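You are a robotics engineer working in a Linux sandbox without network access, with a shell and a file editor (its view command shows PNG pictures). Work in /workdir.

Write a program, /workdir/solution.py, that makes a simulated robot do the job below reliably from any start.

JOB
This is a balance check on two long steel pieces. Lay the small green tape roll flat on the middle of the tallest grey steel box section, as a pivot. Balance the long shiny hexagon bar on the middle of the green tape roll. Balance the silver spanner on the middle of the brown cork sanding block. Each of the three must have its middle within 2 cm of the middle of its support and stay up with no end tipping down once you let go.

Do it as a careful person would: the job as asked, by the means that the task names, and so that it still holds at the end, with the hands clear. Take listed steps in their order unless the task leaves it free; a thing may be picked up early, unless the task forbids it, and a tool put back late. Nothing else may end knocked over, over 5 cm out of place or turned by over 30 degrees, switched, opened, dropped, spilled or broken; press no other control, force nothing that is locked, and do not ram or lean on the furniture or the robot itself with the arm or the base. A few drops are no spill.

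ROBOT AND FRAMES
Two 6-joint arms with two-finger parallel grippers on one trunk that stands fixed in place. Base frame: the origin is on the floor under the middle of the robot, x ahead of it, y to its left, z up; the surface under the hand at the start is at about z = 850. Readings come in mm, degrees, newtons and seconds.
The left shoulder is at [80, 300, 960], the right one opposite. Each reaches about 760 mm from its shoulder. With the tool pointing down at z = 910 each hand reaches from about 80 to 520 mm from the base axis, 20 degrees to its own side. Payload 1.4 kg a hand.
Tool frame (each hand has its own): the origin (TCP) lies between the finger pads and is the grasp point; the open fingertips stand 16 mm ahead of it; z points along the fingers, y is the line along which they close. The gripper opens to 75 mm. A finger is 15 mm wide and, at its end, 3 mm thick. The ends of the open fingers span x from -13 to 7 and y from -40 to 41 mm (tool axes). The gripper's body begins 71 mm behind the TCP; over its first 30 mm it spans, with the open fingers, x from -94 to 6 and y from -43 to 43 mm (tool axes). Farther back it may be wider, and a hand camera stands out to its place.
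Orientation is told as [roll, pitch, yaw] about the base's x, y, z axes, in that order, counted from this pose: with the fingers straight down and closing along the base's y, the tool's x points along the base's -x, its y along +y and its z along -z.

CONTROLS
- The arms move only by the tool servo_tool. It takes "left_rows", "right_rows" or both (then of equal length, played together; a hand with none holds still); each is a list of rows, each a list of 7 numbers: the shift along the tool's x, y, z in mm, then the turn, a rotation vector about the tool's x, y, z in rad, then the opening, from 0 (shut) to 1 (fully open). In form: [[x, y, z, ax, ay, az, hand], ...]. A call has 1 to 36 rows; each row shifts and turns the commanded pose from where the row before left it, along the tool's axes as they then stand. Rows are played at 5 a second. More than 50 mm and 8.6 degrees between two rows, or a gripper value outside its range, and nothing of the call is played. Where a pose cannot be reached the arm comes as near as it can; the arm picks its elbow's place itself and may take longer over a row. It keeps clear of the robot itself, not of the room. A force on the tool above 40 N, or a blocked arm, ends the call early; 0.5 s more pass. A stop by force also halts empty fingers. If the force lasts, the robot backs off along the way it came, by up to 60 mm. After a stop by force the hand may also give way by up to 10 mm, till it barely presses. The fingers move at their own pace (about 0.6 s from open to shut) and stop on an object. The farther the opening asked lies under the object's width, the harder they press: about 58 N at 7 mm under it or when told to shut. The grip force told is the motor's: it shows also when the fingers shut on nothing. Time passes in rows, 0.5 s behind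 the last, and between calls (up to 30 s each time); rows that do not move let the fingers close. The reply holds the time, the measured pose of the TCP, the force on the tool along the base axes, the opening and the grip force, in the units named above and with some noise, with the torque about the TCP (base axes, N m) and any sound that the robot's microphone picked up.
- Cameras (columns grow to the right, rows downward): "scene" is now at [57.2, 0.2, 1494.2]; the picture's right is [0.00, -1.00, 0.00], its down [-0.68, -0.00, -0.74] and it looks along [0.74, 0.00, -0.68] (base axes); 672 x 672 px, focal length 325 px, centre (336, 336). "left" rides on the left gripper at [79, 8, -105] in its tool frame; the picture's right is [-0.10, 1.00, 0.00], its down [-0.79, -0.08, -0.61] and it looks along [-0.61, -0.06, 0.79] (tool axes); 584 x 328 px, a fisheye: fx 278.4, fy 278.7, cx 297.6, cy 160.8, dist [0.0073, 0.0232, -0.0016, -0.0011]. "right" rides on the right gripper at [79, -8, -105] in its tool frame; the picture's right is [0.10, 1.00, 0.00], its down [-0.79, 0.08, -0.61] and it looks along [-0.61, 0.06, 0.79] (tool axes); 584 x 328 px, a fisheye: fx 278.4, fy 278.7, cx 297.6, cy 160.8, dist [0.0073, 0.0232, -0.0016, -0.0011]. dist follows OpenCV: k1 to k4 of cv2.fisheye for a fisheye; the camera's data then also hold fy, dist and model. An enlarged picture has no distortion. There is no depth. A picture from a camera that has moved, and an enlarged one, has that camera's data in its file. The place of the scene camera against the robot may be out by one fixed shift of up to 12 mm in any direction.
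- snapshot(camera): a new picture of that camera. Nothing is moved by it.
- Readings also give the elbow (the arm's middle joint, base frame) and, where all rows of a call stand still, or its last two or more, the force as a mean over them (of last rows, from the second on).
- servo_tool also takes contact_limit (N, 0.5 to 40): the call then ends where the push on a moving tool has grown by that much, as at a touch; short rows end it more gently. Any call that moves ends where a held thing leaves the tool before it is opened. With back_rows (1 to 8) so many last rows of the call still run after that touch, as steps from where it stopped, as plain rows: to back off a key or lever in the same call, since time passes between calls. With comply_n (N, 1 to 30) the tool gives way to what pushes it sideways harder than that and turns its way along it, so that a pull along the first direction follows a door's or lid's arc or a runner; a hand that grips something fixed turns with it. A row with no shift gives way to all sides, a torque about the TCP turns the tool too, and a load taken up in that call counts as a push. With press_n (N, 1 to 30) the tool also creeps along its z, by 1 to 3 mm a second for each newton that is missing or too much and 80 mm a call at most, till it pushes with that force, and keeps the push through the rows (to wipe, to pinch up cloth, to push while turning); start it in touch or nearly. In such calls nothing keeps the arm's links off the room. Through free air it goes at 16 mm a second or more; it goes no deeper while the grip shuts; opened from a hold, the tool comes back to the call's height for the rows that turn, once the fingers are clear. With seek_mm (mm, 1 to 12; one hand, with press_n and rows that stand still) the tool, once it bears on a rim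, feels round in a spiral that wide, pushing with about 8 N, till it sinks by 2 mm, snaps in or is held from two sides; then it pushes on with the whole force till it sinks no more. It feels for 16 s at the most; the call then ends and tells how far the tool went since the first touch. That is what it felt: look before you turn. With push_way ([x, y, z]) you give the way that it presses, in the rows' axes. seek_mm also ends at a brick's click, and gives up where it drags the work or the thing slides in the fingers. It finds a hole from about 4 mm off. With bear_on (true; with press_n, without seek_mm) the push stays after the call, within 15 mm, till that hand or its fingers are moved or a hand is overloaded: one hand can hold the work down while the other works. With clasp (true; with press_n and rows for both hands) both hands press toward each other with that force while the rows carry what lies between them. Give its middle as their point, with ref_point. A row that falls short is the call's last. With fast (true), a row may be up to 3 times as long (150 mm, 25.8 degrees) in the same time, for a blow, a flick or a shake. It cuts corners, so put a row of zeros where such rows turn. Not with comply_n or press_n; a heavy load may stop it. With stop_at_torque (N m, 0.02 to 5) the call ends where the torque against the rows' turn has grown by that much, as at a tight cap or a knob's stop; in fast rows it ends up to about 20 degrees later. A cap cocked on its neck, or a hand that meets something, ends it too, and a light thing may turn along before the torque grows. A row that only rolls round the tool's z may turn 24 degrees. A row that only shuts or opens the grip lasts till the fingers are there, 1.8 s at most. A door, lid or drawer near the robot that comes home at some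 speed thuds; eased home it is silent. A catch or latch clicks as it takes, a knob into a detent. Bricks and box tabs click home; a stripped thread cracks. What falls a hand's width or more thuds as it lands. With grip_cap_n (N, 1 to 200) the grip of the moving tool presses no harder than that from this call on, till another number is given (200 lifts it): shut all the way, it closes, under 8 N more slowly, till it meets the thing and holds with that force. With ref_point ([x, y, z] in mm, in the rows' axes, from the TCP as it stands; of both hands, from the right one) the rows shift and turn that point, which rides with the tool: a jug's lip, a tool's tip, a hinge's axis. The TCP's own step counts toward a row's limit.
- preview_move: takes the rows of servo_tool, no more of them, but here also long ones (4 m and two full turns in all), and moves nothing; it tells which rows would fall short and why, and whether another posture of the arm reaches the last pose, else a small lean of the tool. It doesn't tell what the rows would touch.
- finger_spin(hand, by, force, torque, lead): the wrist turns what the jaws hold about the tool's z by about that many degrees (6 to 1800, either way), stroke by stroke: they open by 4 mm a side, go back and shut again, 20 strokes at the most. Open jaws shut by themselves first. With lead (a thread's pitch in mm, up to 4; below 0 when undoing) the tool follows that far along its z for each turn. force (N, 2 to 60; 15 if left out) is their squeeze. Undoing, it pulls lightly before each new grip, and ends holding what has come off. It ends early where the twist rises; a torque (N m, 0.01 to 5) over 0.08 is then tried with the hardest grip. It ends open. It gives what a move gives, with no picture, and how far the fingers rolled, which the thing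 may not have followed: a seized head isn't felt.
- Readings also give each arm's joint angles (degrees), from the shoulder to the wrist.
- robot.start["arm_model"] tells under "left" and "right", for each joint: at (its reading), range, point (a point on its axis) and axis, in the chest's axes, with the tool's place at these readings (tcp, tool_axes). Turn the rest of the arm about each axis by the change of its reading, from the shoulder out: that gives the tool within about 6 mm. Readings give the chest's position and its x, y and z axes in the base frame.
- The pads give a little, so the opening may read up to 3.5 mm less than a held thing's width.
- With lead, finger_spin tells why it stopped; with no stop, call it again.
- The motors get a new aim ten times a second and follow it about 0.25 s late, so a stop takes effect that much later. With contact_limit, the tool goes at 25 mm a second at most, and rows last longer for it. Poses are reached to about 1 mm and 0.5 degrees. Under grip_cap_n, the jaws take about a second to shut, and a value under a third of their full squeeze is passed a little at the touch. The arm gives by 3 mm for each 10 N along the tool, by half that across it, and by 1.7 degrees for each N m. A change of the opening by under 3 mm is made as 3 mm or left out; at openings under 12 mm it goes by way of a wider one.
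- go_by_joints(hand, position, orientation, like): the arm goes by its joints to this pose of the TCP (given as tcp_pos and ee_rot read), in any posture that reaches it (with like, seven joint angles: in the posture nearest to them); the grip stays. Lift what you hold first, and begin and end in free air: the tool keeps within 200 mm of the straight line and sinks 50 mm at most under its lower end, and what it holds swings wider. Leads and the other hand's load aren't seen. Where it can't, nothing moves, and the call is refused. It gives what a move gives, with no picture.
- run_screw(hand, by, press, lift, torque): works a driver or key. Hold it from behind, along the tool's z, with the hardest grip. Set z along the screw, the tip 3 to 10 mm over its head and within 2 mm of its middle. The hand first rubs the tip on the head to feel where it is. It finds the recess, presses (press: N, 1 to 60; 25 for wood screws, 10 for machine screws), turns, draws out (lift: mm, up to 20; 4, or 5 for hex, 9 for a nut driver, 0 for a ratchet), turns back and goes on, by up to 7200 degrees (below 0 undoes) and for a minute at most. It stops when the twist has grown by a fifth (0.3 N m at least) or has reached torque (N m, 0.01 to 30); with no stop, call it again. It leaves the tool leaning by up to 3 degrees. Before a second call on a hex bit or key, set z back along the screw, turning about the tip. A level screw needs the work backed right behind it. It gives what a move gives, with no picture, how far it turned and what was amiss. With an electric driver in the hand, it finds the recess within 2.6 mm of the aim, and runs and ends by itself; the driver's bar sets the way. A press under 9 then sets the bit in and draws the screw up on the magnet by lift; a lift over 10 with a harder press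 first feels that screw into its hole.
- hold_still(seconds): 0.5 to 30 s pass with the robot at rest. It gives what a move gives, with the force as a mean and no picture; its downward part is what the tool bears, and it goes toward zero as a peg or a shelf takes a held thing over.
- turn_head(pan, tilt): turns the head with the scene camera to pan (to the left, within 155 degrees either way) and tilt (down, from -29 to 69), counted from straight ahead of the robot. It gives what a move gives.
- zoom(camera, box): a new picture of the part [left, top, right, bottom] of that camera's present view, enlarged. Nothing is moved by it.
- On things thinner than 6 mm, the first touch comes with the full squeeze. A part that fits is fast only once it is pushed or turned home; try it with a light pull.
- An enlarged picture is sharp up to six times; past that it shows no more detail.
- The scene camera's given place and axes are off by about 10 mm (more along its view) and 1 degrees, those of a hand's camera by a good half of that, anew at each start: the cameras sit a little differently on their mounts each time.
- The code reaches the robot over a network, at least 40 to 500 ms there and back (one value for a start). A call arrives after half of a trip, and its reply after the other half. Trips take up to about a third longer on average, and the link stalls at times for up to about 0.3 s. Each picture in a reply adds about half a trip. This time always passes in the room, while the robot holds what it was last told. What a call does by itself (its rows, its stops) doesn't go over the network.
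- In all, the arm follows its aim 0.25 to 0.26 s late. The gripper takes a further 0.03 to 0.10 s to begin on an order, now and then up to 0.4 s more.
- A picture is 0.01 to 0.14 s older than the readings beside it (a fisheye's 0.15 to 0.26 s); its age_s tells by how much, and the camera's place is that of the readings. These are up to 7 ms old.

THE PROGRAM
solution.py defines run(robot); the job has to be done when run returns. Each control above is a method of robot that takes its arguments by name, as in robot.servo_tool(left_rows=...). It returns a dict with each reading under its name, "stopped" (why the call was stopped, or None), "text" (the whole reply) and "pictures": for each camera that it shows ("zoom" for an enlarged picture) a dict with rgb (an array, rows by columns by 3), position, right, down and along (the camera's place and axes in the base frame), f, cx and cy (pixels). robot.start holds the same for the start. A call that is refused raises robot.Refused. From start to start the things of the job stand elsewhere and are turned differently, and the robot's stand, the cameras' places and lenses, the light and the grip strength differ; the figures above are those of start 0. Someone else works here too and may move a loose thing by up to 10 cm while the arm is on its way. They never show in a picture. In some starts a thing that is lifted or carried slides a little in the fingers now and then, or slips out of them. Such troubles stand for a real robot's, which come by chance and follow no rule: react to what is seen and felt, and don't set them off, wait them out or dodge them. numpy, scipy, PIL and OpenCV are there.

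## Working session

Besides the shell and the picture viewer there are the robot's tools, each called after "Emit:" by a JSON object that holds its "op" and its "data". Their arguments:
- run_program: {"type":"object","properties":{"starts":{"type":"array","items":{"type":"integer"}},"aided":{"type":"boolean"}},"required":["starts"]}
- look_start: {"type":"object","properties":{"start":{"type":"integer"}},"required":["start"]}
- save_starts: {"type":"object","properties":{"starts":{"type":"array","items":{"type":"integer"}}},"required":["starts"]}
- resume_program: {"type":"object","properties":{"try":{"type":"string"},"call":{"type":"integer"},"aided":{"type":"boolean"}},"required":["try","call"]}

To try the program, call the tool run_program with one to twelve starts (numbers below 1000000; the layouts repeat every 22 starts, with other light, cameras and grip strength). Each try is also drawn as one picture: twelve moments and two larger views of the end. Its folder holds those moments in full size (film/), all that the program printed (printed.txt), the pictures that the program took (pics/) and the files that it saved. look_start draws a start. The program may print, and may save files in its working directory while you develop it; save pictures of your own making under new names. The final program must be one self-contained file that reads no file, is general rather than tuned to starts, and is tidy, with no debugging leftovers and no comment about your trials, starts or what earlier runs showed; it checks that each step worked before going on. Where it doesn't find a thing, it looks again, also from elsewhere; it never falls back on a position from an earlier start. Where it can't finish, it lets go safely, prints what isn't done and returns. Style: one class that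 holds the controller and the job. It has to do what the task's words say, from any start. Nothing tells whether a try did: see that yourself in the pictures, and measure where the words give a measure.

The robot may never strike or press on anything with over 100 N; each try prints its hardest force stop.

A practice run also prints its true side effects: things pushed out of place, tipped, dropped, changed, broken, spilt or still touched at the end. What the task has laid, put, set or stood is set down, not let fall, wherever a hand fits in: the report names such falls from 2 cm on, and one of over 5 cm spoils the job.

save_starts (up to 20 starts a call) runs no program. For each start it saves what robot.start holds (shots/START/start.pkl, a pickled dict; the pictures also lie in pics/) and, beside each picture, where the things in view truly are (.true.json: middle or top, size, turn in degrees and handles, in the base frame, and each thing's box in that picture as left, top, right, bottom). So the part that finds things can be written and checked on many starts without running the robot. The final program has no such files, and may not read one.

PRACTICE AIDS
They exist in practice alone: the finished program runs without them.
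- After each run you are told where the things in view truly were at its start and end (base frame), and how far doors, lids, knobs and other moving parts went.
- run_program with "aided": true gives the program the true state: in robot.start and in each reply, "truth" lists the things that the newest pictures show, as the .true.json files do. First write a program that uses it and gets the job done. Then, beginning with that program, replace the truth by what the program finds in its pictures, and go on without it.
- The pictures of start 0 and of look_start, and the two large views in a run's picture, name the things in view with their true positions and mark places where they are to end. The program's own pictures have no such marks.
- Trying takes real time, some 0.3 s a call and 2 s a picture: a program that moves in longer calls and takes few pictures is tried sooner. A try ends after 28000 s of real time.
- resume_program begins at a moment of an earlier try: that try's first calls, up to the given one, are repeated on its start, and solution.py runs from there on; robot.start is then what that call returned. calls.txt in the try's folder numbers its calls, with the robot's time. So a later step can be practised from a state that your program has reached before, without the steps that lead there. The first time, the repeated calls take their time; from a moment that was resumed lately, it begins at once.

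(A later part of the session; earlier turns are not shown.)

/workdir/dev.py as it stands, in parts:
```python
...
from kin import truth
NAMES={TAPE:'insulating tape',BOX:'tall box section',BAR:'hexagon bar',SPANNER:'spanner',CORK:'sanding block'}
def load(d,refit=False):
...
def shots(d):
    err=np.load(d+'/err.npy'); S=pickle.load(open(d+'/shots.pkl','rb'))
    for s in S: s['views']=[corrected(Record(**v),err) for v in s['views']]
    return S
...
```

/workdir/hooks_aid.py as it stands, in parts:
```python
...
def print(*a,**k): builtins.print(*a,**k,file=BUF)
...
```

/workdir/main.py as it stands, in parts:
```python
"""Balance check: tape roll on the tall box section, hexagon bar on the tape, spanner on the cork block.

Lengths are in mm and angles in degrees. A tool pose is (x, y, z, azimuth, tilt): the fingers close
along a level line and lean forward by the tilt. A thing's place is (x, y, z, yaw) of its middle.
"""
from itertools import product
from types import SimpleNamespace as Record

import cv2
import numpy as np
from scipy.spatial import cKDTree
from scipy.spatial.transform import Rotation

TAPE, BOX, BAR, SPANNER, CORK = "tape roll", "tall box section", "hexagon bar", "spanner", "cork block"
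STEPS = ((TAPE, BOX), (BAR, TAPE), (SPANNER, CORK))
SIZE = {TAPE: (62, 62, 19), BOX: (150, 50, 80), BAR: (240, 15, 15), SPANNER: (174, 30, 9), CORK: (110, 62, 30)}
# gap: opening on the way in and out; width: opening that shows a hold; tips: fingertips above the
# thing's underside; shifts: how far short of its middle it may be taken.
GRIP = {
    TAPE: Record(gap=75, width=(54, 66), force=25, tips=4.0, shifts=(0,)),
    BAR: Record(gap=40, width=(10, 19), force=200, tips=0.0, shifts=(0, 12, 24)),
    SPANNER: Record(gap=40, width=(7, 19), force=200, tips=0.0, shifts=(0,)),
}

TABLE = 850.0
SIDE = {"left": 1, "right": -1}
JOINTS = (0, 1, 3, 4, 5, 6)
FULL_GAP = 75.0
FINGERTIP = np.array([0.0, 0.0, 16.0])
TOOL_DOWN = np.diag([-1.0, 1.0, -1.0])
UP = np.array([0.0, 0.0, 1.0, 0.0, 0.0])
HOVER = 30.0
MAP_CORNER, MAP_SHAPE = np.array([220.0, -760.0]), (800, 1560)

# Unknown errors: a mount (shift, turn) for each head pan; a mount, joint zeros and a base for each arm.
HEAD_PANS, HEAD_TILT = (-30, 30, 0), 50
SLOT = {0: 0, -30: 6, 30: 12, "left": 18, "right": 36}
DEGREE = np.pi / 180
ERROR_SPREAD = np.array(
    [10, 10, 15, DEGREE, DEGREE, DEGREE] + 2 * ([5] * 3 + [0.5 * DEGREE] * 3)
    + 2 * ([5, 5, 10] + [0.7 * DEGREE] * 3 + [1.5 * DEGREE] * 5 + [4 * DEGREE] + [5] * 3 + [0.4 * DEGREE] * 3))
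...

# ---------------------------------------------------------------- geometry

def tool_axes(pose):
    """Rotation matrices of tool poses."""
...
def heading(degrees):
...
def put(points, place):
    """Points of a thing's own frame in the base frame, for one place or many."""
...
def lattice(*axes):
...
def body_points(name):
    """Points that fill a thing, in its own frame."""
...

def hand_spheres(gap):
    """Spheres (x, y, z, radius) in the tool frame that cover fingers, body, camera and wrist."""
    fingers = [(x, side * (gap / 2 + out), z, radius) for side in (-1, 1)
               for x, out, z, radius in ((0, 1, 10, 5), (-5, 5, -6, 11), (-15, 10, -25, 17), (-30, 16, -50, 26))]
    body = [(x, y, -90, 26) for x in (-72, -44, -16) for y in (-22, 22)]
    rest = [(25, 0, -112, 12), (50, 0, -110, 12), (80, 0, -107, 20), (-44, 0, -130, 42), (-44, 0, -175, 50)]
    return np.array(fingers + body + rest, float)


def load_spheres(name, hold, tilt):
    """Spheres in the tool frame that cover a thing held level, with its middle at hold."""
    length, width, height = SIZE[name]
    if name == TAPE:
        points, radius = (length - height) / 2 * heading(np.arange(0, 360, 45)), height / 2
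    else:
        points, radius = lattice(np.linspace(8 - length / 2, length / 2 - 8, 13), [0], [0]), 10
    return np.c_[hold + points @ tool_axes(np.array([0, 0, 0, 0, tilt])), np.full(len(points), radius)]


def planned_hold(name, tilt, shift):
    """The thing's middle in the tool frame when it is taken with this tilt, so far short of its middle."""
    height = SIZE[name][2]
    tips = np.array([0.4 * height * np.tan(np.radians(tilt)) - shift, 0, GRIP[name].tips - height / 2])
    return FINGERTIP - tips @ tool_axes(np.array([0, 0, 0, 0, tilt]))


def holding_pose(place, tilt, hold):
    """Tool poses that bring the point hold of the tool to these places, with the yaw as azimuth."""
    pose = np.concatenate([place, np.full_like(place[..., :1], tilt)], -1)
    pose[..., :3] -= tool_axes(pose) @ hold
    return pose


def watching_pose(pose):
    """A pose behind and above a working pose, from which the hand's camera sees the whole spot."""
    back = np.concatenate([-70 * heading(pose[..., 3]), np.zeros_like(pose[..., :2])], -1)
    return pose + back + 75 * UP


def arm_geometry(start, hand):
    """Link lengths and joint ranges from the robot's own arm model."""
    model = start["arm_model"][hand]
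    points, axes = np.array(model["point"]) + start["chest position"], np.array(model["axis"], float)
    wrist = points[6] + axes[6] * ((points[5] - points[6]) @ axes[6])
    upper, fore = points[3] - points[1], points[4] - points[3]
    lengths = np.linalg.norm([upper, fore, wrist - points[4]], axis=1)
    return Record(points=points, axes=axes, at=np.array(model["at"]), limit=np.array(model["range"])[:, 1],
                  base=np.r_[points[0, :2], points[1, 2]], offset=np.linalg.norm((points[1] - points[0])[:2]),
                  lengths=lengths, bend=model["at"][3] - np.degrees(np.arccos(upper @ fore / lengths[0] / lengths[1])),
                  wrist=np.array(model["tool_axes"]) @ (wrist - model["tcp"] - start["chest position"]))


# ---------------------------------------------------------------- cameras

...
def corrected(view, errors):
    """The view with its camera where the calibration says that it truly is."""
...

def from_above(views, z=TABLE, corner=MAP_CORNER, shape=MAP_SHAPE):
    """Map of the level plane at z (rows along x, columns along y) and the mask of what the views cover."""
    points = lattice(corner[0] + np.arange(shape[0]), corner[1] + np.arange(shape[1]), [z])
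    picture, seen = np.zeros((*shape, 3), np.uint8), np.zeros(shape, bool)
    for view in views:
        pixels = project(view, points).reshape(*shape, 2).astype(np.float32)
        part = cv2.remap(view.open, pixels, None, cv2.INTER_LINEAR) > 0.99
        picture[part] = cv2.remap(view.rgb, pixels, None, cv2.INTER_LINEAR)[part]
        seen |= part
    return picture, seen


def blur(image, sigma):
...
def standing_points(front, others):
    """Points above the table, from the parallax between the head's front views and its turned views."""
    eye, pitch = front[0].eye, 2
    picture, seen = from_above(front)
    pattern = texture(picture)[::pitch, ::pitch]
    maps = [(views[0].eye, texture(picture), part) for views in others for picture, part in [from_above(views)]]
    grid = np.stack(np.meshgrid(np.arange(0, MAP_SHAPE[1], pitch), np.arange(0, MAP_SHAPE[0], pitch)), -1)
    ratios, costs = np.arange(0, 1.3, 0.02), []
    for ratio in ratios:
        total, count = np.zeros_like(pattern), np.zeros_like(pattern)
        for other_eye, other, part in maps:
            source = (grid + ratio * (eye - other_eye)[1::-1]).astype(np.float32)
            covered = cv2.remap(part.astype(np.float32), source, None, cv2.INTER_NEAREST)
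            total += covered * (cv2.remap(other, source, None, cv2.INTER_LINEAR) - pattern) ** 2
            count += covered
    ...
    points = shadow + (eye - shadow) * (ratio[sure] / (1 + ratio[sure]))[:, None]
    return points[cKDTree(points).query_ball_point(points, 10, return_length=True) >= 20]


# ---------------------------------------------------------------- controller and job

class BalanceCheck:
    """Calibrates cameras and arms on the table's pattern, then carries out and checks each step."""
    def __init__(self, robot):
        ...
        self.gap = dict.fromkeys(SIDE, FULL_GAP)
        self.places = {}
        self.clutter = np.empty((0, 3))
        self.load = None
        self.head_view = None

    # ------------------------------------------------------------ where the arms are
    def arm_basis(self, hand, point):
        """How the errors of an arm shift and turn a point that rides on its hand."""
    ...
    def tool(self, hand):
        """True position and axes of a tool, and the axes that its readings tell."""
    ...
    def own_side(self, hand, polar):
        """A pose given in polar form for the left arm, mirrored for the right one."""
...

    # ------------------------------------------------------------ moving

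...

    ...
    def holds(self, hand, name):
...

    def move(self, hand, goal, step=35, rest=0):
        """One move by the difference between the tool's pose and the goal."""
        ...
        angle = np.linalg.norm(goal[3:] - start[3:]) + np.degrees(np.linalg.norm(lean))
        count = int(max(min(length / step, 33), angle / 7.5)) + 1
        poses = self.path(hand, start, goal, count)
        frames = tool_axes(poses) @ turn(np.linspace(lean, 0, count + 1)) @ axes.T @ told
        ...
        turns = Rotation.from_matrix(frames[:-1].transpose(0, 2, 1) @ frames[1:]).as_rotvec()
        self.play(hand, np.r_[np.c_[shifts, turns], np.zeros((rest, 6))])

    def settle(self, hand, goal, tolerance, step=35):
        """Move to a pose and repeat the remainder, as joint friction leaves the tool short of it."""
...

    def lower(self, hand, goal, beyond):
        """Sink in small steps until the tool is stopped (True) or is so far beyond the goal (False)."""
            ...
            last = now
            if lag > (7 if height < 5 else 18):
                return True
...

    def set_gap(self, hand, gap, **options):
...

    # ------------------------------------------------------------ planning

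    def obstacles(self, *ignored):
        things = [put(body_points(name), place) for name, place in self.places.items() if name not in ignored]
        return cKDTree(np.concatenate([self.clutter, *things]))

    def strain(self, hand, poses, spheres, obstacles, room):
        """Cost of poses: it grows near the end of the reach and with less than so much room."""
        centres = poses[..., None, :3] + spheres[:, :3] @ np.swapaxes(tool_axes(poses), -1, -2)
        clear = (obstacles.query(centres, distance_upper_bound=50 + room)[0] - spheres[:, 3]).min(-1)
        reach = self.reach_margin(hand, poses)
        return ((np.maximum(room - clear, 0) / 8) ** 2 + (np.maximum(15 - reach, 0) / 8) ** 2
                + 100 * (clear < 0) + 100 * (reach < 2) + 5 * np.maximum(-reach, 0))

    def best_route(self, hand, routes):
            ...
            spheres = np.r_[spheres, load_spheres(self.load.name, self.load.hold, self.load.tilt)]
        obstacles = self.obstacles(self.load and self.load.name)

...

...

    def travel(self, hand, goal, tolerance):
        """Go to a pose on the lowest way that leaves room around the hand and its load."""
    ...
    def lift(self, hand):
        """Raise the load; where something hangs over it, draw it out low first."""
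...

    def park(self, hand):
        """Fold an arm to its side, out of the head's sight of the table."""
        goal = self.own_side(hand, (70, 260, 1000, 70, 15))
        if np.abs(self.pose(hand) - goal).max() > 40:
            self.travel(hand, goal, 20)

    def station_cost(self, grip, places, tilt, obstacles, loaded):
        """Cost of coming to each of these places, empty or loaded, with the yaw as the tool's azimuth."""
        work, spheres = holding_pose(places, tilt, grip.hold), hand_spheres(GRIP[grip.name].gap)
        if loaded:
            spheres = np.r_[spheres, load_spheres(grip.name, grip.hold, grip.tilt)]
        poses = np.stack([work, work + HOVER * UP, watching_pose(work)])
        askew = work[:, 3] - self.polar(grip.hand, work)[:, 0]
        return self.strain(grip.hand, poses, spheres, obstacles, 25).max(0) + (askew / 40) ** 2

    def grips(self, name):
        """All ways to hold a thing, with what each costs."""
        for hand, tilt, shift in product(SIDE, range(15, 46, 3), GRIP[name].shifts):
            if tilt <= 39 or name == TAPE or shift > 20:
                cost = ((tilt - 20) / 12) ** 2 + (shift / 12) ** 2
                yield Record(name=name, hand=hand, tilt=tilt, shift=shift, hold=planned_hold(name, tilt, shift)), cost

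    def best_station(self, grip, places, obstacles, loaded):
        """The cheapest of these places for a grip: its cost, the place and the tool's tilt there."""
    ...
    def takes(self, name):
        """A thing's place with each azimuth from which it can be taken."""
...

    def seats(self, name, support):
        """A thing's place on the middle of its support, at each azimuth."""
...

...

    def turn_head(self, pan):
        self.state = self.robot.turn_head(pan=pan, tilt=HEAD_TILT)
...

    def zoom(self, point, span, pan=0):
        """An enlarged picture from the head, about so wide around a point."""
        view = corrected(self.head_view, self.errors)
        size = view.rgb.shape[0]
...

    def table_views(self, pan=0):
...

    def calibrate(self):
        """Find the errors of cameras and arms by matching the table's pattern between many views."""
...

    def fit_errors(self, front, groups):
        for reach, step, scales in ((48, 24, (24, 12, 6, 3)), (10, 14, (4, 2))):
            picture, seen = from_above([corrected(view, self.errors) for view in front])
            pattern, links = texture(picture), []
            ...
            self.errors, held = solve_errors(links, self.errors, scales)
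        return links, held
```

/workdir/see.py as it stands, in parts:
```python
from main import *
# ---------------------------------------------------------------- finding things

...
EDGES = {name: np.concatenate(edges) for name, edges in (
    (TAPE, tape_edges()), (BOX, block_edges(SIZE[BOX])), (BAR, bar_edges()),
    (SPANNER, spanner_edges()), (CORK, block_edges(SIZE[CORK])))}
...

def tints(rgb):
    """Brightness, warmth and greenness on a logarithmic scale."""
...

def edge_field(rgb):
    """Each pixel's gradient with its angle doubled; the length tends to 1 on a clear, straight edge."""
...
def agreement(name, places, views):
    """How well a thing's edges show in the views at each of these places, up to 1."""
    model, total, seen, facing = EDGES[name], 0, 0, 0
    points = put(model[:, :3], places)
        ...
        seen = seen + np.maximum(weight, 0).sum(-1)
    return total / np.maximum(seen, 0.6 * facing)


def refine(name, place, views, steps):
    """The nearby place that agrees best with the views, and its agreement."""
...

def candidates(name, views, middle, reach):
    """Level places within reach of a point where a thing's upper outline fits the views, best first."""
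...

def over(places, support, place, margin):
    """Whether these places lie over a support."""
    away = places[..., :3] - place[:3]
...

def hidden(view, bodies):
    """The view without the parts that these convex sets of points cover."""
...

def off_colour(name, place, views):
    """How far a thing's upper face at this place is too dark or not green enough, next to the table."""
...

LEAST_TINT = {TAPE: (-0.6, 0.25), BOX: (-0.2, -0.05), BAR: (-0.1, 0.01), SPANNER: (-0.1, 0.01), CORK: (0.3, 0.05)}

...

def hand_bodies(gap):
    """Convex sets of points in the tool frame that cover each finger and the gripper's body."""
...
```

View /workdir/view/a.png

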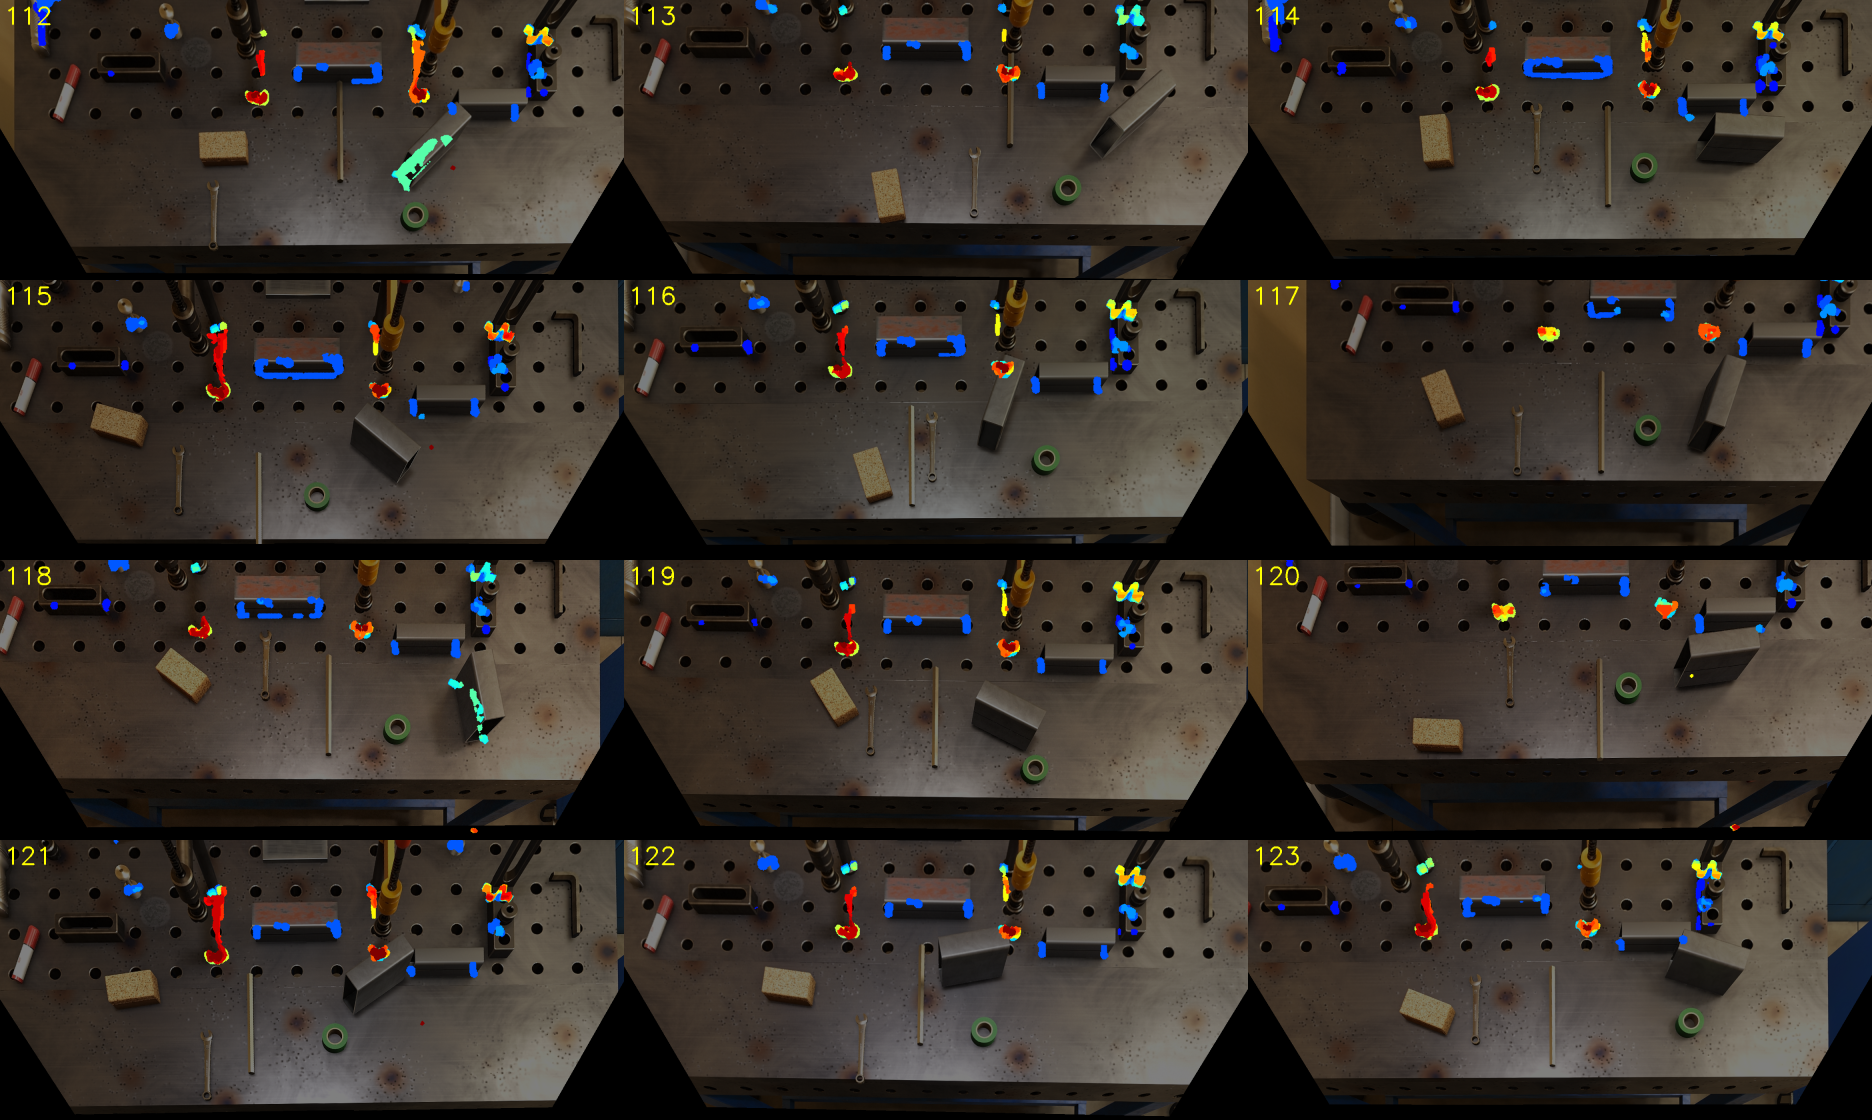

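```bash
cd /workdir && mkdir -p old && cp main.py see.py job_part.py hooks_aid.py old/ && python - <<'EOF'
m=open('main.py').read(); see=open('see.py').read()
def part(s,a,b): return s[s.index(a):s.index(b)] if b else s[s.index(a):]
head='''"""Balance check: tape roll on the tall box section, hexagon bar on the tape, spanner on the cork block.

Lengths are in mm and angles in degrees. A tool pose is (x, y, z, azimuth, tilt): the fingers close
along a level line and lean forward by the tilt. A thing's place is (x, y, z, yaw) of its middle.
"""
from collections import Counter
from itertools import product
from types import SimpleNamespace as Record

import cv2
import numpy as np
from scipy.spatial import cKDTree
from scipy.spatial.transform import Rotation

TAPE, BOX, BAR, SPANNER, CORK = "tape roll", "tall box section", "hexagon bar", "spanner", "cork block"
SUPPORT = {TAPE: BOX, BAR: TAPE, SPANNER: CORK}
SIZE = {BOX: (150, 50, 80), CORK: (110, 62, 30), TAPE: (62, 62, 19), BAR: (240, 15, 15), SPANNER: (174, 30, 9)}
# gap: opening on the way in and out; width: opening that shows a hold; tips: fingertips above the
# thing's underside; shifts: how far short of its middle it may be taken.
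GRIP = {
    TAPE: Record(gap=75, width=(54, 66), force=25, tips=3, shifts=(0,)),
    BAR: Record(gap=40, width=(10, 19), force=200, tips=1.5, shifts=(0, 12, 24)),
    SPANNER: Record(gap=40, width=(7, 19), force=200, tips=0, shifts=(0,)),
}
# Distance of a middle from its seat: beyond the first it is set anew, beyond the second the step is not done.
CENTRED, ACCEPTED = 13, 18
TRIES = 7

TABLE = 850.0
SIDE = {"left": 1, "right": -1}
JOINTS = (0, 1, 3, 4, 5, 6)
FULL_GAP = 75.0
PAD = np.array([0.0, 0.0, 10.0])
TOOL_DOWN = np.diag([-1.0, 1.0, -1.0])
UP = np.array([0.0, 0.0, 1.0, 0.0, 0.0])
BLOCKED = 100
# Stations on the way to a working pose: so far behind it and so far above it.
FAR_LOOK, NEAR_LOOK, HOVER = (100, 70), (20, 35), (0, 20)
# Bearing and distance from the arm's base, height, azimuth and tilt (left arm; mirrored for the right).
PARKED = (70, 260, 1000, 70, 15)
CALIBRATION_POSES = ((5, 400, 1000, -45, 18), (0, 330, 1000, 0, 25), (-20, 380, 1000, -25, 35),
                     (-30, 450, 990, 30, 25), (-40, 480, 1000, -40, 25), (-25, 420, 1000, -90, 22),
                     (-25, 360, 985, -10, 6), (0, 430, 1000, 35, 25))
SEARCH_POSES = ((15, 360, 1050, 0, 8), (-15, 420, 1050, 20, 10), (-10, 440, 1050, -70, 10), (-40, 400, 1050, -10, 10))

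# Unknown errors: a mount (shift, turn) for each head pan; a mount, joint zeros and a base for each arm.
HEAD_PANS, HEAD_TILT = (-30, 30, 0), 50
SLOT = {0: 0, -30: 6, 30: 12, "left": 18, "right": 36}
DEGREE = np.pi / 180
ERROR_SPREAD = np.array(
    [10, 10, 15, DEGREE, DEGREE, DEGREE] + 2 * ([5] * 3 + [0.5 * DEGREE] * 3)
    + 2 * ([5, 5, 10] + [0.7 * DEGREE] * 3 + [1.5 * DEGREE] * 5 + [4 * DEGREE] + [5] * 3 + [0.4 * DEGREE] * 3))
MAP_CORNER, MAP_SHAPE = np.array([220.0, -760.0]), (800, 1560)

# Agreement of edges needed to find a thing anywhere, and to confirm it where it is expected.
FOUND, CONFIRMED = 0.5, 0.4
YAWS = {TAPE: [0], BOX: range(-90, 90, 4), CORK: range(-90, 90, 5), BAR: range(-90, 90, 2),
        SPANNER: range(-180, 180, 3)}
# Least brightness and greenness of the upper face, next to the table's.
LEAST_TINT = {TAPE: (-0.6, 0.25), BOX: (-0.2, -0.05), CORK: (0.3, 0.05), BAR: (-0.1, 0.01), SPANNER: (-0.1, 0.01)}


'''
geo=part(m,'# ---------------------------------------------------------------- geometry','def load_spheres')
geo=geo.replace('def hand_spheres(gap):',part(see,'def over','def hidden').replace('Whether these places lie over a support.','Whether these places lie over a support that stands at this place.')+part(see,'def hand_bodies',None)+'\n\ndef hand_spheres(gap):')
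geo+=part(m,'def load_spheres','def planned_hold')+'''def planned_hold(name, tilt, shift):
    """The thing's middle in the tool frame when it is taken with this tilt, so far short of its middle."""
    above_tips = 6 * np.cos(np.radians(tilt)) + 5 * np.sin(np.radians(tilt))
    pad = np.array([-shift, 0, GRIP[name].tips + above_tips - SIZE[name][2] / 2])
    return PAD - pad @ tool_axes(np.array([0, 0, 0, 0, tilt]))


'''+part(m,'def holding_pose','def watching_pose')+'''def backed(pose, back, up, aside=0):
    """Poses so far behind, above and to the left of these."""
    shift = aside * heading(pose[..., 3] + 90) - back * heading(pose[..., 3])
    return pose + np.concatenate([shift, np.zeros_like(pose[..., :2])], -1) + up * UP


'''+part(m,'def arm_geometry','# ---------------------------------------------------------------- cameras')
cam=part(m,'# ---------------------------------------------------------------- cameras','# ---------------------------------------------------------------- controller')
cam=cam.replace('def from_above',part(see,'def hidden','def off_colour')+'def from_above')
cam=cam.replace('''    return points[cKDTree(points).query_ball_point(points, 10, return_length=True) >= 20]
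''','''    points = points[points[:, 0] > MAP_CORNER[0] + 80]
    for radius, least in ((10, 20), (14, 70), (14, 25)):
        points = points[cKDTree(points).query_ball_point(points, radius, return_length=True) >= least]
    return np.unique(np.round(points / 8), axis=0) * 8
''')
find=part(see,'# ---------------------------------------------------------------- finding','YAWS = ')+'\n\n'+part(see,'def tints','def refine')+'''def refine(name, start, views, stiffness=0.0):
    """The nearby place that agrees best with the views, and its agreement; stiffness holds it near the start."""
    spins = [0] if name == TAPE else np.array([-100, 0, 100]) / SIZE[name][0]
    offsets, place = lattice(range(-6, 7) if name == BAR else range(-2, 3), range(-2, 3), [0], spins), start
    for step in (3, 1.5, 0.7):
        places = np.c_[put(step * offsets[:, :3], place), place[3] + step * offsets[:, 3]]
        scores = agreement(name, places, views)
        best = np.argmax(scores - stiffness * ((places - start)[:, :2] ** 2).sum(1))
        place = places[best]
    return place, scores[best]


'''+part(see,'def candidates','def over')+part(see,'def off_colour','LEAST_TINT = ')
find=find.replace("total, seen, facing = EDGES[name], 0, 0, 0","total, seen, facing = EDGES[name], 0, 0, 0").replace("0.6 * facing","0.45 * facing")
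cls=part(m,'# ---------------------------------------------------------------- controller','    # ------------------------------------------------------------ moving')
cls=cls.replace('''        self.places = {}
''','''        self.places = {}
        self.unseen = list(SIZE)
        self.doubted = {}
        self.tries = Counter()
''')
cls+=part(m,'    # ------------------------------------------------------------ moving','    def lower')
cls=cls.replace("        count = int(max(min(length / step, 33), angle / 7.5)) + 1\n","        rows = max(length / min(step, 16), angle / 4) if self.load else length / step\n        count = int(max(min(rows, 35), angle / 7.5)) + 1\n")
cls=cls.replace("def move(self, hand, goal, step=35, rest=0):","def move(self, hand, goal, step=35):").replace("np.r_[np.c_[shifts, turns], np.zeros((rest, 6))]","np.c_[shifts, turns]")
cls+=part(m,'    def lower','    # ------------------------------------------------------------ planning').replace("            if lag > (7 if height < 5 else 18):","            if lag > (7 if height < 5 else 18) or self.state[hand + \"_contact_force\"][2] > 8:")
cls+='''    # ------------------------------------------------------------ planning

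    def obstacles(self, *ignored):
        """Clutter and known things, without the ignored ones and those on which they lie."""
        tops = [self.places[name] for name in ignored if name in self.places]
        things = [put(body_points(name), place) for name, place in self.places.items()
                  if not any(top[2] >= place[2] and over(top, name, place, 8) for top in tops)]
        return cKDTree(np.concatenate([self.clutter, *things]))

'''+part(m,'    def strain','    def park').replace("100 * (clear < 0) + 100 * (reach < 2)","BLOCKED * (clear < 0) + BLOCKED * (reach < 2)").replace("self.obstacles(self.load and self.load.name)","self.obstacles()")+'''    def park(self, hand):
        """Draw the empty fingers out upward and fold the arm to its side, out of the head's sight."""
        goal = self.own_side(hand, PARKED)
        if self.gap[hand] == 0:
            self.set_gap(hand, min(FULL_GAP, max(40, self.state[hand + "_opening"] + 15)))
        if np.abs(self.pose(hand) - goal).max() > 40:
            if self.pose(hand)[2] < goal[2]:
                self.settle(hand, self.pose(hand) + 40 * UP, 12, step=8)
            self.travel(hand, goal, 20)

    def station_cost(self, grip, places, tilt, obstacles, loaded):
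        """Cost of coming to each of these places, empty or loaded, with the yaw as the tool's azimuth."""
        work, spheres = holding_pose(places, tilt, grip.hold), hand_spheres(GRIP[grip.name].gap)
        if loaded:
            spheres = np.r_[spheres, load_spheres(grip.name, grip.hold, grip.tilt)]
        poses = np.stack([work, work + 35 * UP, backed(work, *(NEAR_LOOK if loaded else FAR_LOOK))])
        askew = work[:, 3] - self.polar(grip.hand, work)[:, 0]
        return self.strain(grip.hand, poses, spheres, obstacles, 25).max(0) + (askew / 40) ** 2

'''+part(m,'    def grips','    def seats')+'''    def seats(self, name):
        """A thing's place on the middle of its support, at each azimuth."""
        x, y, z, _ = self.places[SUPPORT[name]]
        return lattice([x], [y], [z + (SIZE[SUPPORT[name]][2] + SIZE[name][2]) / 2], np.arange(-110, 111, 5))

    def table_spots(self, name):
        """Places on the table, amid the things that are known to stand on it."""
        known = np.array(list(self.places.values()))
        low, high = known[:, :2].min(0), known[:, :2].max(0)
        return lattice(np.arange(low[0] + 25, high[0] + 26, 45), np.arange(low[1], high[1] + 1, 45),
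                       [TABLE + SIZE[name][2] / 2], np.arange(-60, 61, 20))

    def plan(self, name, seated):
        """A grip and its azimuth, and a spot of the table if the thing is not to go straight to its seat."""
        around, beside = self.obstacles(name), self.obstacles(name, SUPPORT[name])
        options = []
        for grip, cost in self.grips(name):
            take_cost, take, _ = self.best_station(grip, self.takes(name), around, False)
            seat_cost = self.best_station(grip, self.seats(name), beside, True)[0] if seated else 0
            options.append(Record(grip=grip, azimuth=take[3], first=cost + take_cost, second=cost + seat_cost,
                                  direct=cost + take_cost + seat_cost))
        best = min(options, key=lambda option: option.direct)
        if seated and best.direct < 40:
            return best.grip, best.azimuth, None
        spots, around = self.table_spots(name), self.obstacles()
        options = [option for option in options if option.grip.tilt % 2]
        costs = np.array([self.station_cost(option.grip, spots, option.grip.tilt, around, True) for option in options])
        first = costs + [[option.first] for option in options]
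        total = first.min(0) + (costs + [[option.second] for option in options]).min(0)
        if seated and best.direct < min(total.min() + 30, BLOCKED):
            return best.grip, best.azimuth, None
        if total.min() > BLOCKED:
            raise RuntimeError(f"no way was found to move the {name}")
        best = options[first[:, total.argmin()].argmin()]
        return best.grip, best.azimuth, spots[total.argmin()]

    # ------------------------------------------------------------ pictures and calibration

    def view(self, picture, owner):
        """A picture with its camera's data; the owner is a hand or the head's pan."""
        eye, axes = np.array(picture["position"], float), np.array([picture[k] for k in ("right", "down", "along")])
        rgb = np.ascontiguousarray(picture["rgb"], np.uint8)
        basis = self.arm_basis(owner, eye) if owner in SIDE else np.zeros((6, len(self.errors)))
        for slot in {SLOT[owner], SLOT[owner if owner in SIDE else 0]}:
            basis[:, slot:slot + 6] = np.kron(np.eye(2), axes.T)
        view = Record(rgb=rgb, edges=edge_field(rgb), open=np.ones(rgb.shape[:2], np.float32), eye=eye, axes=axes,
                      basis=basis, dist=picture.get("dist"), centre=np.array([picture["cx"], picture["cy"]]),
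                      focal=np.array([picture["f"], picture.get("fy", picture["f"])]))
        return corrected(view, self.errors)

    def hand_view(self, hand):
        """A picture from a hand at rest, without the parts that the gripper and its load cover."""
        self.state = self.robot.hold_still(seconds=0.5)
        view = self.view(self.robot.snapshot(camera=hand)["pictures"][hand], hand)
        position, axes, _ = self.tool(hand)
        bodies = hand_bodies(self.state[hand + "_opening"])
        if self.load:
            points = body_points(self.load.name) * ([1, 0.7, 1] if self.load.name == SPANNER else 1)
            bodies.append(self.load.hold + points @ tool_axes(np.array([0, 0, 0, 0, self.load.tilt])))
        return hidden(view, [position + body @ axes.T for body in bodies])

'''+part(m,'    def turn_head','    def calibrate').replace("view = corrected(self.head_view, self.errors)","view = self.head_view")+'''    def calibrate(self, higher):
        """Find the errors of cameras and arms from the table's pattern, and map what stands on the table."""
        self.errors, groups = np.zeros_like(self.errors), []
        for hand in SIDE:
            self.settle(hand, self.pose(hand) * (1 - UP) + (TABLE + 100) * UP, 12)
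            self.settle(hand, self.pose(hand) * [1, 1, 1, 1, 0] + [0, 0, 50, 0, 15], 12)
            self.settle(hand, self.own_side(hand, PARKED), 20)
        for hand in SIDE:
            for polar in CALIBRATION_POSES:
                self.settle(hand, self.own_side(hand, polar) + higher * UP, 25, step=45)
                groups.append([self.hand_view(hand)])
            self.settle(hand, self.own_side(hand, PARKED), 20)
        for pan in HEAD_PANS:
            self.turn_head(pan)
            groups.append(self.table_views(pan))
        held = self.fit_errors(groups[-1], groups[:-1])
        *turned, front = ([corrected(view, self.errors) for view in views] for views in groups[-3:])
        points = standing_points(front, turned)
        self.clutter = np.r_[points, points[points[:, 2] > TABLE + 100] + [0, 0, 100]]
        return all((views >= 8).sum() >= 4 for views in np.reshape(held[:-2], (2, -1)))

'''+part(m,'    def fit_errors',None).replace("        return links, held","        return held").replace("groups):\n",'groups):\n        """Fit the errors, coarsely and then finely; returns how many matches hold in each group of views."""\n',1)+'''
    # ------------------------------------------------------------ looking for things

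    def find(self, name, views):
        """Search the views for a thing on the table or on its support, and note where it is."""
        half, support, eye = SIZE[name][2] / 2, SUPPORT.get(name), views[0].eye
        places = candidates(name, views, (550, 0, TABLE + half), (240, 700))
        places = places[np.min([self.polar(hand, places)[:, 1] for hand in SIDE], 0) < 730]
        if support in self.places:
            base = self.places[support]
            upper = candidates(name, views, self.seats(name)[0], (80, 80))
            places = np.r_[upper[over(upper, support, base, 8)][:2], places[~over(places, support, base, 0)]]
        guesses, found = [(place, 0) for place in places[:8]], []
        if name in self.places:
            guesses.append((self.places[name], 0.12))
        for place, trust in guesses:
            nearer = [put(body_points(other), at) for other, at in self.places.items() if other != name
                      and at[2] > place[2] and np.linalg.norm(at[:3] - eye) < np.linalg.norm(place[:3] - eye)]
            clear = [hidden(view, nearer) for view in views]
            place, score = refine(name, place, clear)
            found.append((score + trust - off_colour(name, place, clear), place))
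        score, place = max(found, key=lambda guess: guess[0], default=(0, None))
        if score > FOUND:
            self.places[name] = place
        return score > FOUND

    def viewpoints(self):
        """Views of the table: from the head twice, then from several poses of each hand."""
        yield self.table_views()
        yield self.table_views()
        for hand in SIDE:
            for polar in SEARCH_POSES:
                self.travel(hand, self.own_side(hand, polar), 20)
                yield [self.hand_view(hand)]
            self.park(hand)

    def survey(self):
        """Find every thing anew, with the hands clear before and after."""
        for hand in SIDE:
            self.park(hand)
        self.unseen = list(SIZE)
        for views in self.viewpoints():
            self.unseen = [name for name in self.unseen if not self.find(name, views)]
            if not self.unseen:
                break
        for hand in SIDE:
            self.park(hand)

    def confirm(self, hand, name):
        """Whether a hand's camera sees a thing where it is expected; its place is then made more exact."""
        views, expected = [self.hand_view(hand)], self.places[name]
        place, score = refine(name, expected, views, stiffness=0.002)
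        slid = place + np.outer(np.r_[-110:-25:2, 26:110:2], np.r_[heading(place[3]), 0])
        if score > max(CONFIRMED, agreement(name, slid, views).max() - 0.08):
            ahead, shift = np.r_[heading(self.pose(hand)[3]), 0], place - expected
            self.places[name] = expected + 0.8 * shift - 0.45 * (shift @ ahead) * ahead
            return True
        if name in self.doubted and np.linalg.norm((self.doubted[name] - expected)[:3]) < 8:
            return True
        self.doubted[name] = expected
        return False

    def follow(self, hand, support):
        """Back off with the load and look again for a support that is not where it was."""
        start = self.pose(hand)
        for aside in (0, 70, -70):
            self.travel(hand, backed(start, 70, 45, aside), 15)
            for views in (self.table_views(), [self.hand_view(hand)]):
                if all(self.find(name, views) for name in (SUPPORT.get(support), support) if name):
                    return support not in SUPPORT or self.miss(support) < ACCEPTED
        return False

    # ------------------------------------------------------------ taking and leaving

    def take(self, grip, azimuth):
        """Pick a thing up, checking its place with the hand's camera on the way in."""
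        hand, name = grip.hand, grip.name
        offset = azimuth - self.places[name][3]

        def work():
            return holding_pose(self.places[name] + [0, 0, 0, offset], grip.tilt, grip.hold)

        self.gap[hand] = GRIP[name].gap
        for go, station, tolerance in ((self.travel, FAR_LOOK, 15), (self.settle, NEAR_LOOK, 8)):
            go(hand, backed(work(), *station), tolerance)
            if not self.confirm(hand, name):
                raise RuntimeError(f"the {name} is no longer where it was")
        self.settle(hand, backed(work(), *HOVER), 3, step=10)
        self.lower(hand, work(), 0 if GRIP[name].tips else 6)
        if self.pose(hand)[2] > work()[2] + 7:
            raise RuntimeError(f"the fingers did not get down beside the {name}")
        self.set_gap(hand, 0, grip_cap_n=GRIP[name].force)
        if not self.holds(hand, name):
            raise RuntimeError(f"the fingers did not close on the {name}")
        position, axes, _ = self.tool(hand)
        hold = (self.places.pop(name)[:3] - position) @ axes * [1, 0, 1]
        self.load = Record(hand=hand, name=name, tilt=grip.tilt, hold=hold)
        self.lift(hand)

    def seat(self):
        """Set the held thing down on the middle of its support."""
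        load, hand, support = self.load, self.load.hand, SUPPORT[self.load.name]
        for _ in range(3):
            cost, place, tilt = self.best_station(load, self.seats(load.name), self.obstacles(support), True)
            if cost > BLOCKED:
                break
            self.travel(hand, backed(holding_pose(place, tilt, load.hold), *NEAR_LOOK), 8)
            if self.confirm(hand, support):
                return self.set_down(holding_pose(np.r_[self.seats(load.name)[0, :3], place[3]], tilt, load.hold))
            if not self.follow(hand, support):
                break
        raise RuntimeError(f"the {load.name} cannot be brought to the {support}")

    def set_aside(self, spot=None):
        """Set the held thing down on the table: on this spot, or else on the freest one."""
        load, hand = self.load, self.load.hand
        spots = self.table_spots(load.name) if spot is None else spot[None]
        _, place, tilt = self.best_station(load, spots, self.obstacles(), True)
        work = holding_pose(place, tilt, load.hold)
        self.travel(hand, work + 35 * UP, 8)
        self.set_down(work)

    def set_down(self, work):
        """Lower the load until it is borne, then let go."""
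        name, hand = self.load.name, self.load.hand
        self.settle(hand, backed(work, *HOVER), 3, step=10)
        if not self.lower(hand, work, 10) or self.pose(hand)[2] > work[2] + 14:
            raise RuntimeError(f"the {name} did not come to rest at the height of its seat")
        self.release()

    def release(self):
        """Ease off and open the fingers bit by bit, so that the thing settles between them."""
        load, hand = self.load, self.load.hand
        self.move(hand, self.pose(hand) + 4 * UP)
        position, axes, _ = self.tool(hand)
        self.places[load.name] = np.r_[position + axes @ load.hold, self.pose(hand)[3]]
        self.load, width = None, self.state[hand + "_opening"]
        for gap in np.unique(np.minimum(width + np.array([1, 4.5, 8, 12, FULL_GAP]), GRIP[load.name].gap)):
            self.set_gap(hand, gap)

    # ------------------------------------------------------------ the job

    def miss(self, name):
        """How far a thing's middle is from its seat on its support."""
        if name in self.unseen or SUPPORT[name] in self.unseen:
            return np.inf
        return np.linalg.norm((self.places[name] - self.seats(name)[0])[:3])

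    def next_move(self):
        """The thing to move next and whether it goes to its seat; None if nothing more can be done."""
        for name, support in SUPPORT.items():
            covered = name == TAPE and self.miss(BAR) < SIZE[TAPE][0] / 2
            limit = ACCEPTED if covered or self.tries[name] > 2 else CENTRED
            ready = support not in SUPPORT or self.miss(support) < ACCEPTED
            if ready and limit < self.miss(name) < np.inf and self.tries[name] < TRIES:
                return (BAR, False) if covered else (name, True)
        return None

    def transfer(self, name, seated):
        """Bring a thing to its seat, or to a spot of the table from which it goes on later."""
        self.tries[name] += 1
        grip, azimuth, spot = self.plan(name, seated)
        self.take(grip, azimuth)
        if spot is None:
            self.seat()
        else:
            self.set_aside(spot)

    def prepare(self):
        """Calibrate, find the things, and keep as clutter only what is none of them."""
        for higher in (0, 15, 30):
            if self.calibrate(higher):
                break
        else:
            raise RuntimeError("the cameras could not be matched with the table")
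        self.survey()
        for name, place in self.places.items():
            self.clutter = self.clutter[cKDTree(put(body_points(name), place)).query(self.clutter)[0] > 25]

    def work(self):
        """Move things until a look at the table shows nothing more to do."""
        self.prepare()
        for turn_number in range(3 * TRIES):
            try:
                if self.load:
                    self.set_aside()
                if turn_number:
                    self.survey()
                move = self.next_move()
                if move is None:
                    return
                self.unseen.append(move[0])
                self.transfer(*move)
            except (RuntimeError, self.robot.Refused) as setback:
                print(f"Setback: {setback}.")

    def let_go(self):
        """Put down whatever is still held, right where it is, and clear the hands."""
        if self.load:
            pose = self.pose(self.load.hand)
            self.lower(self.load.hand, pose * (1 - UP) + TABLE * UP, 0)
            self.release()
        for hand in SIDE:
            self.park(hand)

    def run(self):
        for part in (self.work, self.let_go):
            try:
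                part()
            except (RuntimeError, self.robot.Refused) as trouble:
                print(f"Stopped: {trouble}.")
        for name, support in SUPPORT.items():
            if self.miss(name) < ACCEPTED:
                print(f"The {name} lies on the {support}, {self.miss(name):.0f} mm from its middle.")
            else:
                print(f"Not done: the {name} was not seen to lie on the middle of the {support}.")


def run(robot):
    BalanceCheck(robot).run()
'''
open('main.py','w').write(head+geo+cam+find+cls)
EOF
echo "from main import *" > see.py; python -c "import main"; wc main.py; awk 'length>120' main.py; python -m pyflakes main.py 2>&1 | head; grep -n "STEPS\|FINGERTIP\|watching_pose" main.py
```

```text
 1015  6653 53464 main.py
python3.13: No module named pyflakes
```

```bash
cd /workdir && cat > hooks.py <<'EOF'

import pickle, time, traceback, builtins, io
NAMES={TAPE:'insulating tape',BOX:'tall box section',BAR:'hexagon bar',SPANNER:'spanner',CORK:'sanding block'}
BUF=io.StringIO(); OUT=[]
def print(*a,**k):
    builtins.print(*a,**k,file=BUF)
    if str(a[0]).startswith(('Setback','Stopped','Not done','Trace')): OUT.append(str(a[0])[:70])
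class Spy:
    def __init__(s,robot):
        s.r=robot; s.log=[('start',{},robot.start)]; s.start=robot.start; s.Refused=robot.Refused; s.tag=''; s.T={}; s.note(robot.start)
    def note(s,rep):
        for t in rep.get('truth') or []: s.T[t['name']]=t
    def __getattr__(s,n):
        def call(**k):
            rep=getattr(s.r,n)(**k); s.note(rep); s.log.append((n,dict(k,tag=s.tag),{a:b for a,b in rep.items() if a!='pictures'})); return rep
        return call
def gauge(picture):
    g=blur(cv2.cvtColor(picture,cv2.COLOR_RGB2GRAY).astype(np.float32),1); T=np.ones((41,41),np.float32); cv2.circle(T,(20,20),14,0,-1)
    r=cv2.matchTemplate(g,T,cv2.TM_CCOEFF_NORMED); pk=np.argwhere((r==cv2.dilate(r,np.ones((31,31))))&(r>0.75))+20+MAP_CORNER
    pk=pk[(pk[:,0]<960)&(pk[:,0]>560)]; tr=np.round(pk/50)*50
    return cv2.estimateAffinePartial2D(tr.astype(np.float32),pk.astype(np.float32),ransacReprojThreshold=2)[0]
_refine=refine; LAST=[]
def refine(*a,**k):
    r=_refine(*a,**k); LAST.append(r); return r
def slim(v): return {k:(x.astype(bool) if k=='open' else x) for k,x in vars(v).items() if k!='edges'}
class Logged(BalanceCheck):
    M=None
    def true(s,n):
        t=s.robot.T.get(NAMES[n])
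        if t is None or s.M is None: return np.full(4,np.nan)
        c=t['centre']; return np.r_[s.M@[c[0],c[1],1],c[2]+(0.5 if n in(TAPE,SPANNER) else 0),t['yaw']+np.degrees(np.arctan2(s.M[1,0],s.M[0,0]))]
    def keep(s,kind,name,views,hand=None):
        s.shots.append(dict(kind=kind,name=name,views=[slim(v) for v in views],hand=hand,load=s.load and vars(s.load),tool=hand and s.tool(hand),true={n:s.true(n) for n in NAMES},places=dict(s.places),call=len(s.robot.log)-1,opening=hand and s.state[hand+'_opening']))
    def hand_view(s,hand):
        s.last_view=super().hand_view(hand); return s.last_view
    def fit_errors(s,front,groups):
        pickle.dump(([slim(v) for v in front],[[slim(v) for v in g] for g in groups]),open('cal.pkl','wb'))
        r=super().fit_errors(front,groups); np.save('err.npy',s.errors); print('held',r)
        try: s.M=gauge(from_above([corrected(v,s.errors) for v in front])[0])
        except Exception: pass
        return r
    def find(s,name,views):
        if not s.shots or s.shots[-1]['views'][0]['rgb'] is not views[0].rgb: s.keep('scene',None,views)
        LAST.clear(); r=super().find(name,views); p=s.places.get(name)
        sc=[x[1] for x in LAST if x[0] is p]; e=(p-s.true(name))[:3] if p is not None else None
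        print(f'  find {name[:4]} {r} {sc[0] if sc else max([x[1] for x in LAST]):.2f} err',None if e is None else np.round(e).tolist())
        if not r or np.linalg.norm(e)>8: OUT.append(f'find {name[:4]} {r} {None if e is None else np.round(e).tolist()}')
        return r
    def confirm(s,hand,name):
        old=s.places[name]; r=super().confirm(hand,name); s.keep('hand',name,[s.last_view],hand); s.shots[-1]['places'][name]=old; p,a,_=s.tool(hand)
        print(f'   confirm {name[:4]} {r} {LAST[-1][1]:.2f} shift',np.round(s.places[name]-old,1)[:2],'err',np.round(s.places[name]-s.true(name),1)[:2],'call',len(s.robot.log)-1)
        if s.load:
            t=s.robot.T.get(NAMES[s.load.name]); d=(s.true(s.load.name)[:3]-p)-a@s.load.hold; az=s.pose(hand)[3]
            print('   inhand',s.load.name[:4],np.round([d@heading(az),d@heading(az+90),d[2]],1),t and t['tilt'],s.state[hand+'_opening'])
        return r
    def plan(s,name,seated):
        r=super().plan(name,seated); g=r[0]; print(name,g.hand,'tilt',g.tilt,'shift',g.shift,'az',round(r[1]),'spot',r[2],'call',len(s.robot.log)-1); return r
    def lower(s,hand,goal,beyond):
        s.robot.tag='lower'; n=len(s.robot.log); r=super().lower(hand,goal,beyond); s.robot.tag=''
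        print('   lower',r,np.round(s.pose(hand)-goal,1),'n',len(s.robot.log)-n,'Fz',[x[2][hand+'_contact_force'][2] for x in s.robot.log[-4:] if hand+'_contact_force' in x[2]]); return r
def run(robot):
    spy=Spy(robot); job=Logged(spy); job.shots=[]; t0=time.process_time()
    try: job.run()
    except Exception: print(traceback.format_exc())
    finally:
        spy.log[0]=('start',{},{a:b for a,b in robot.start.items() if a!='pictures'})
        pickle.dump(spy.log,open('log.pkl','wb')); pickle.dump(job.shots,open('shots.pkl','wb')); np.save('clutter.npy',job.clutter)
        print('cpu',time.process_time()-t0); open('out.txt','w').write(BUF.getvalue()); builtins.print(OUT,[round(float(job.miss(n)),1) for n in SUPPORT])
EOF
cat main.py hooks.py > solution.py && python -c "import solution" && df -h /workdir | tail -1 && du -sh runs
```

```text
/dev/vda        252G  3.6G   78G   5% /
2.0G	runs
```

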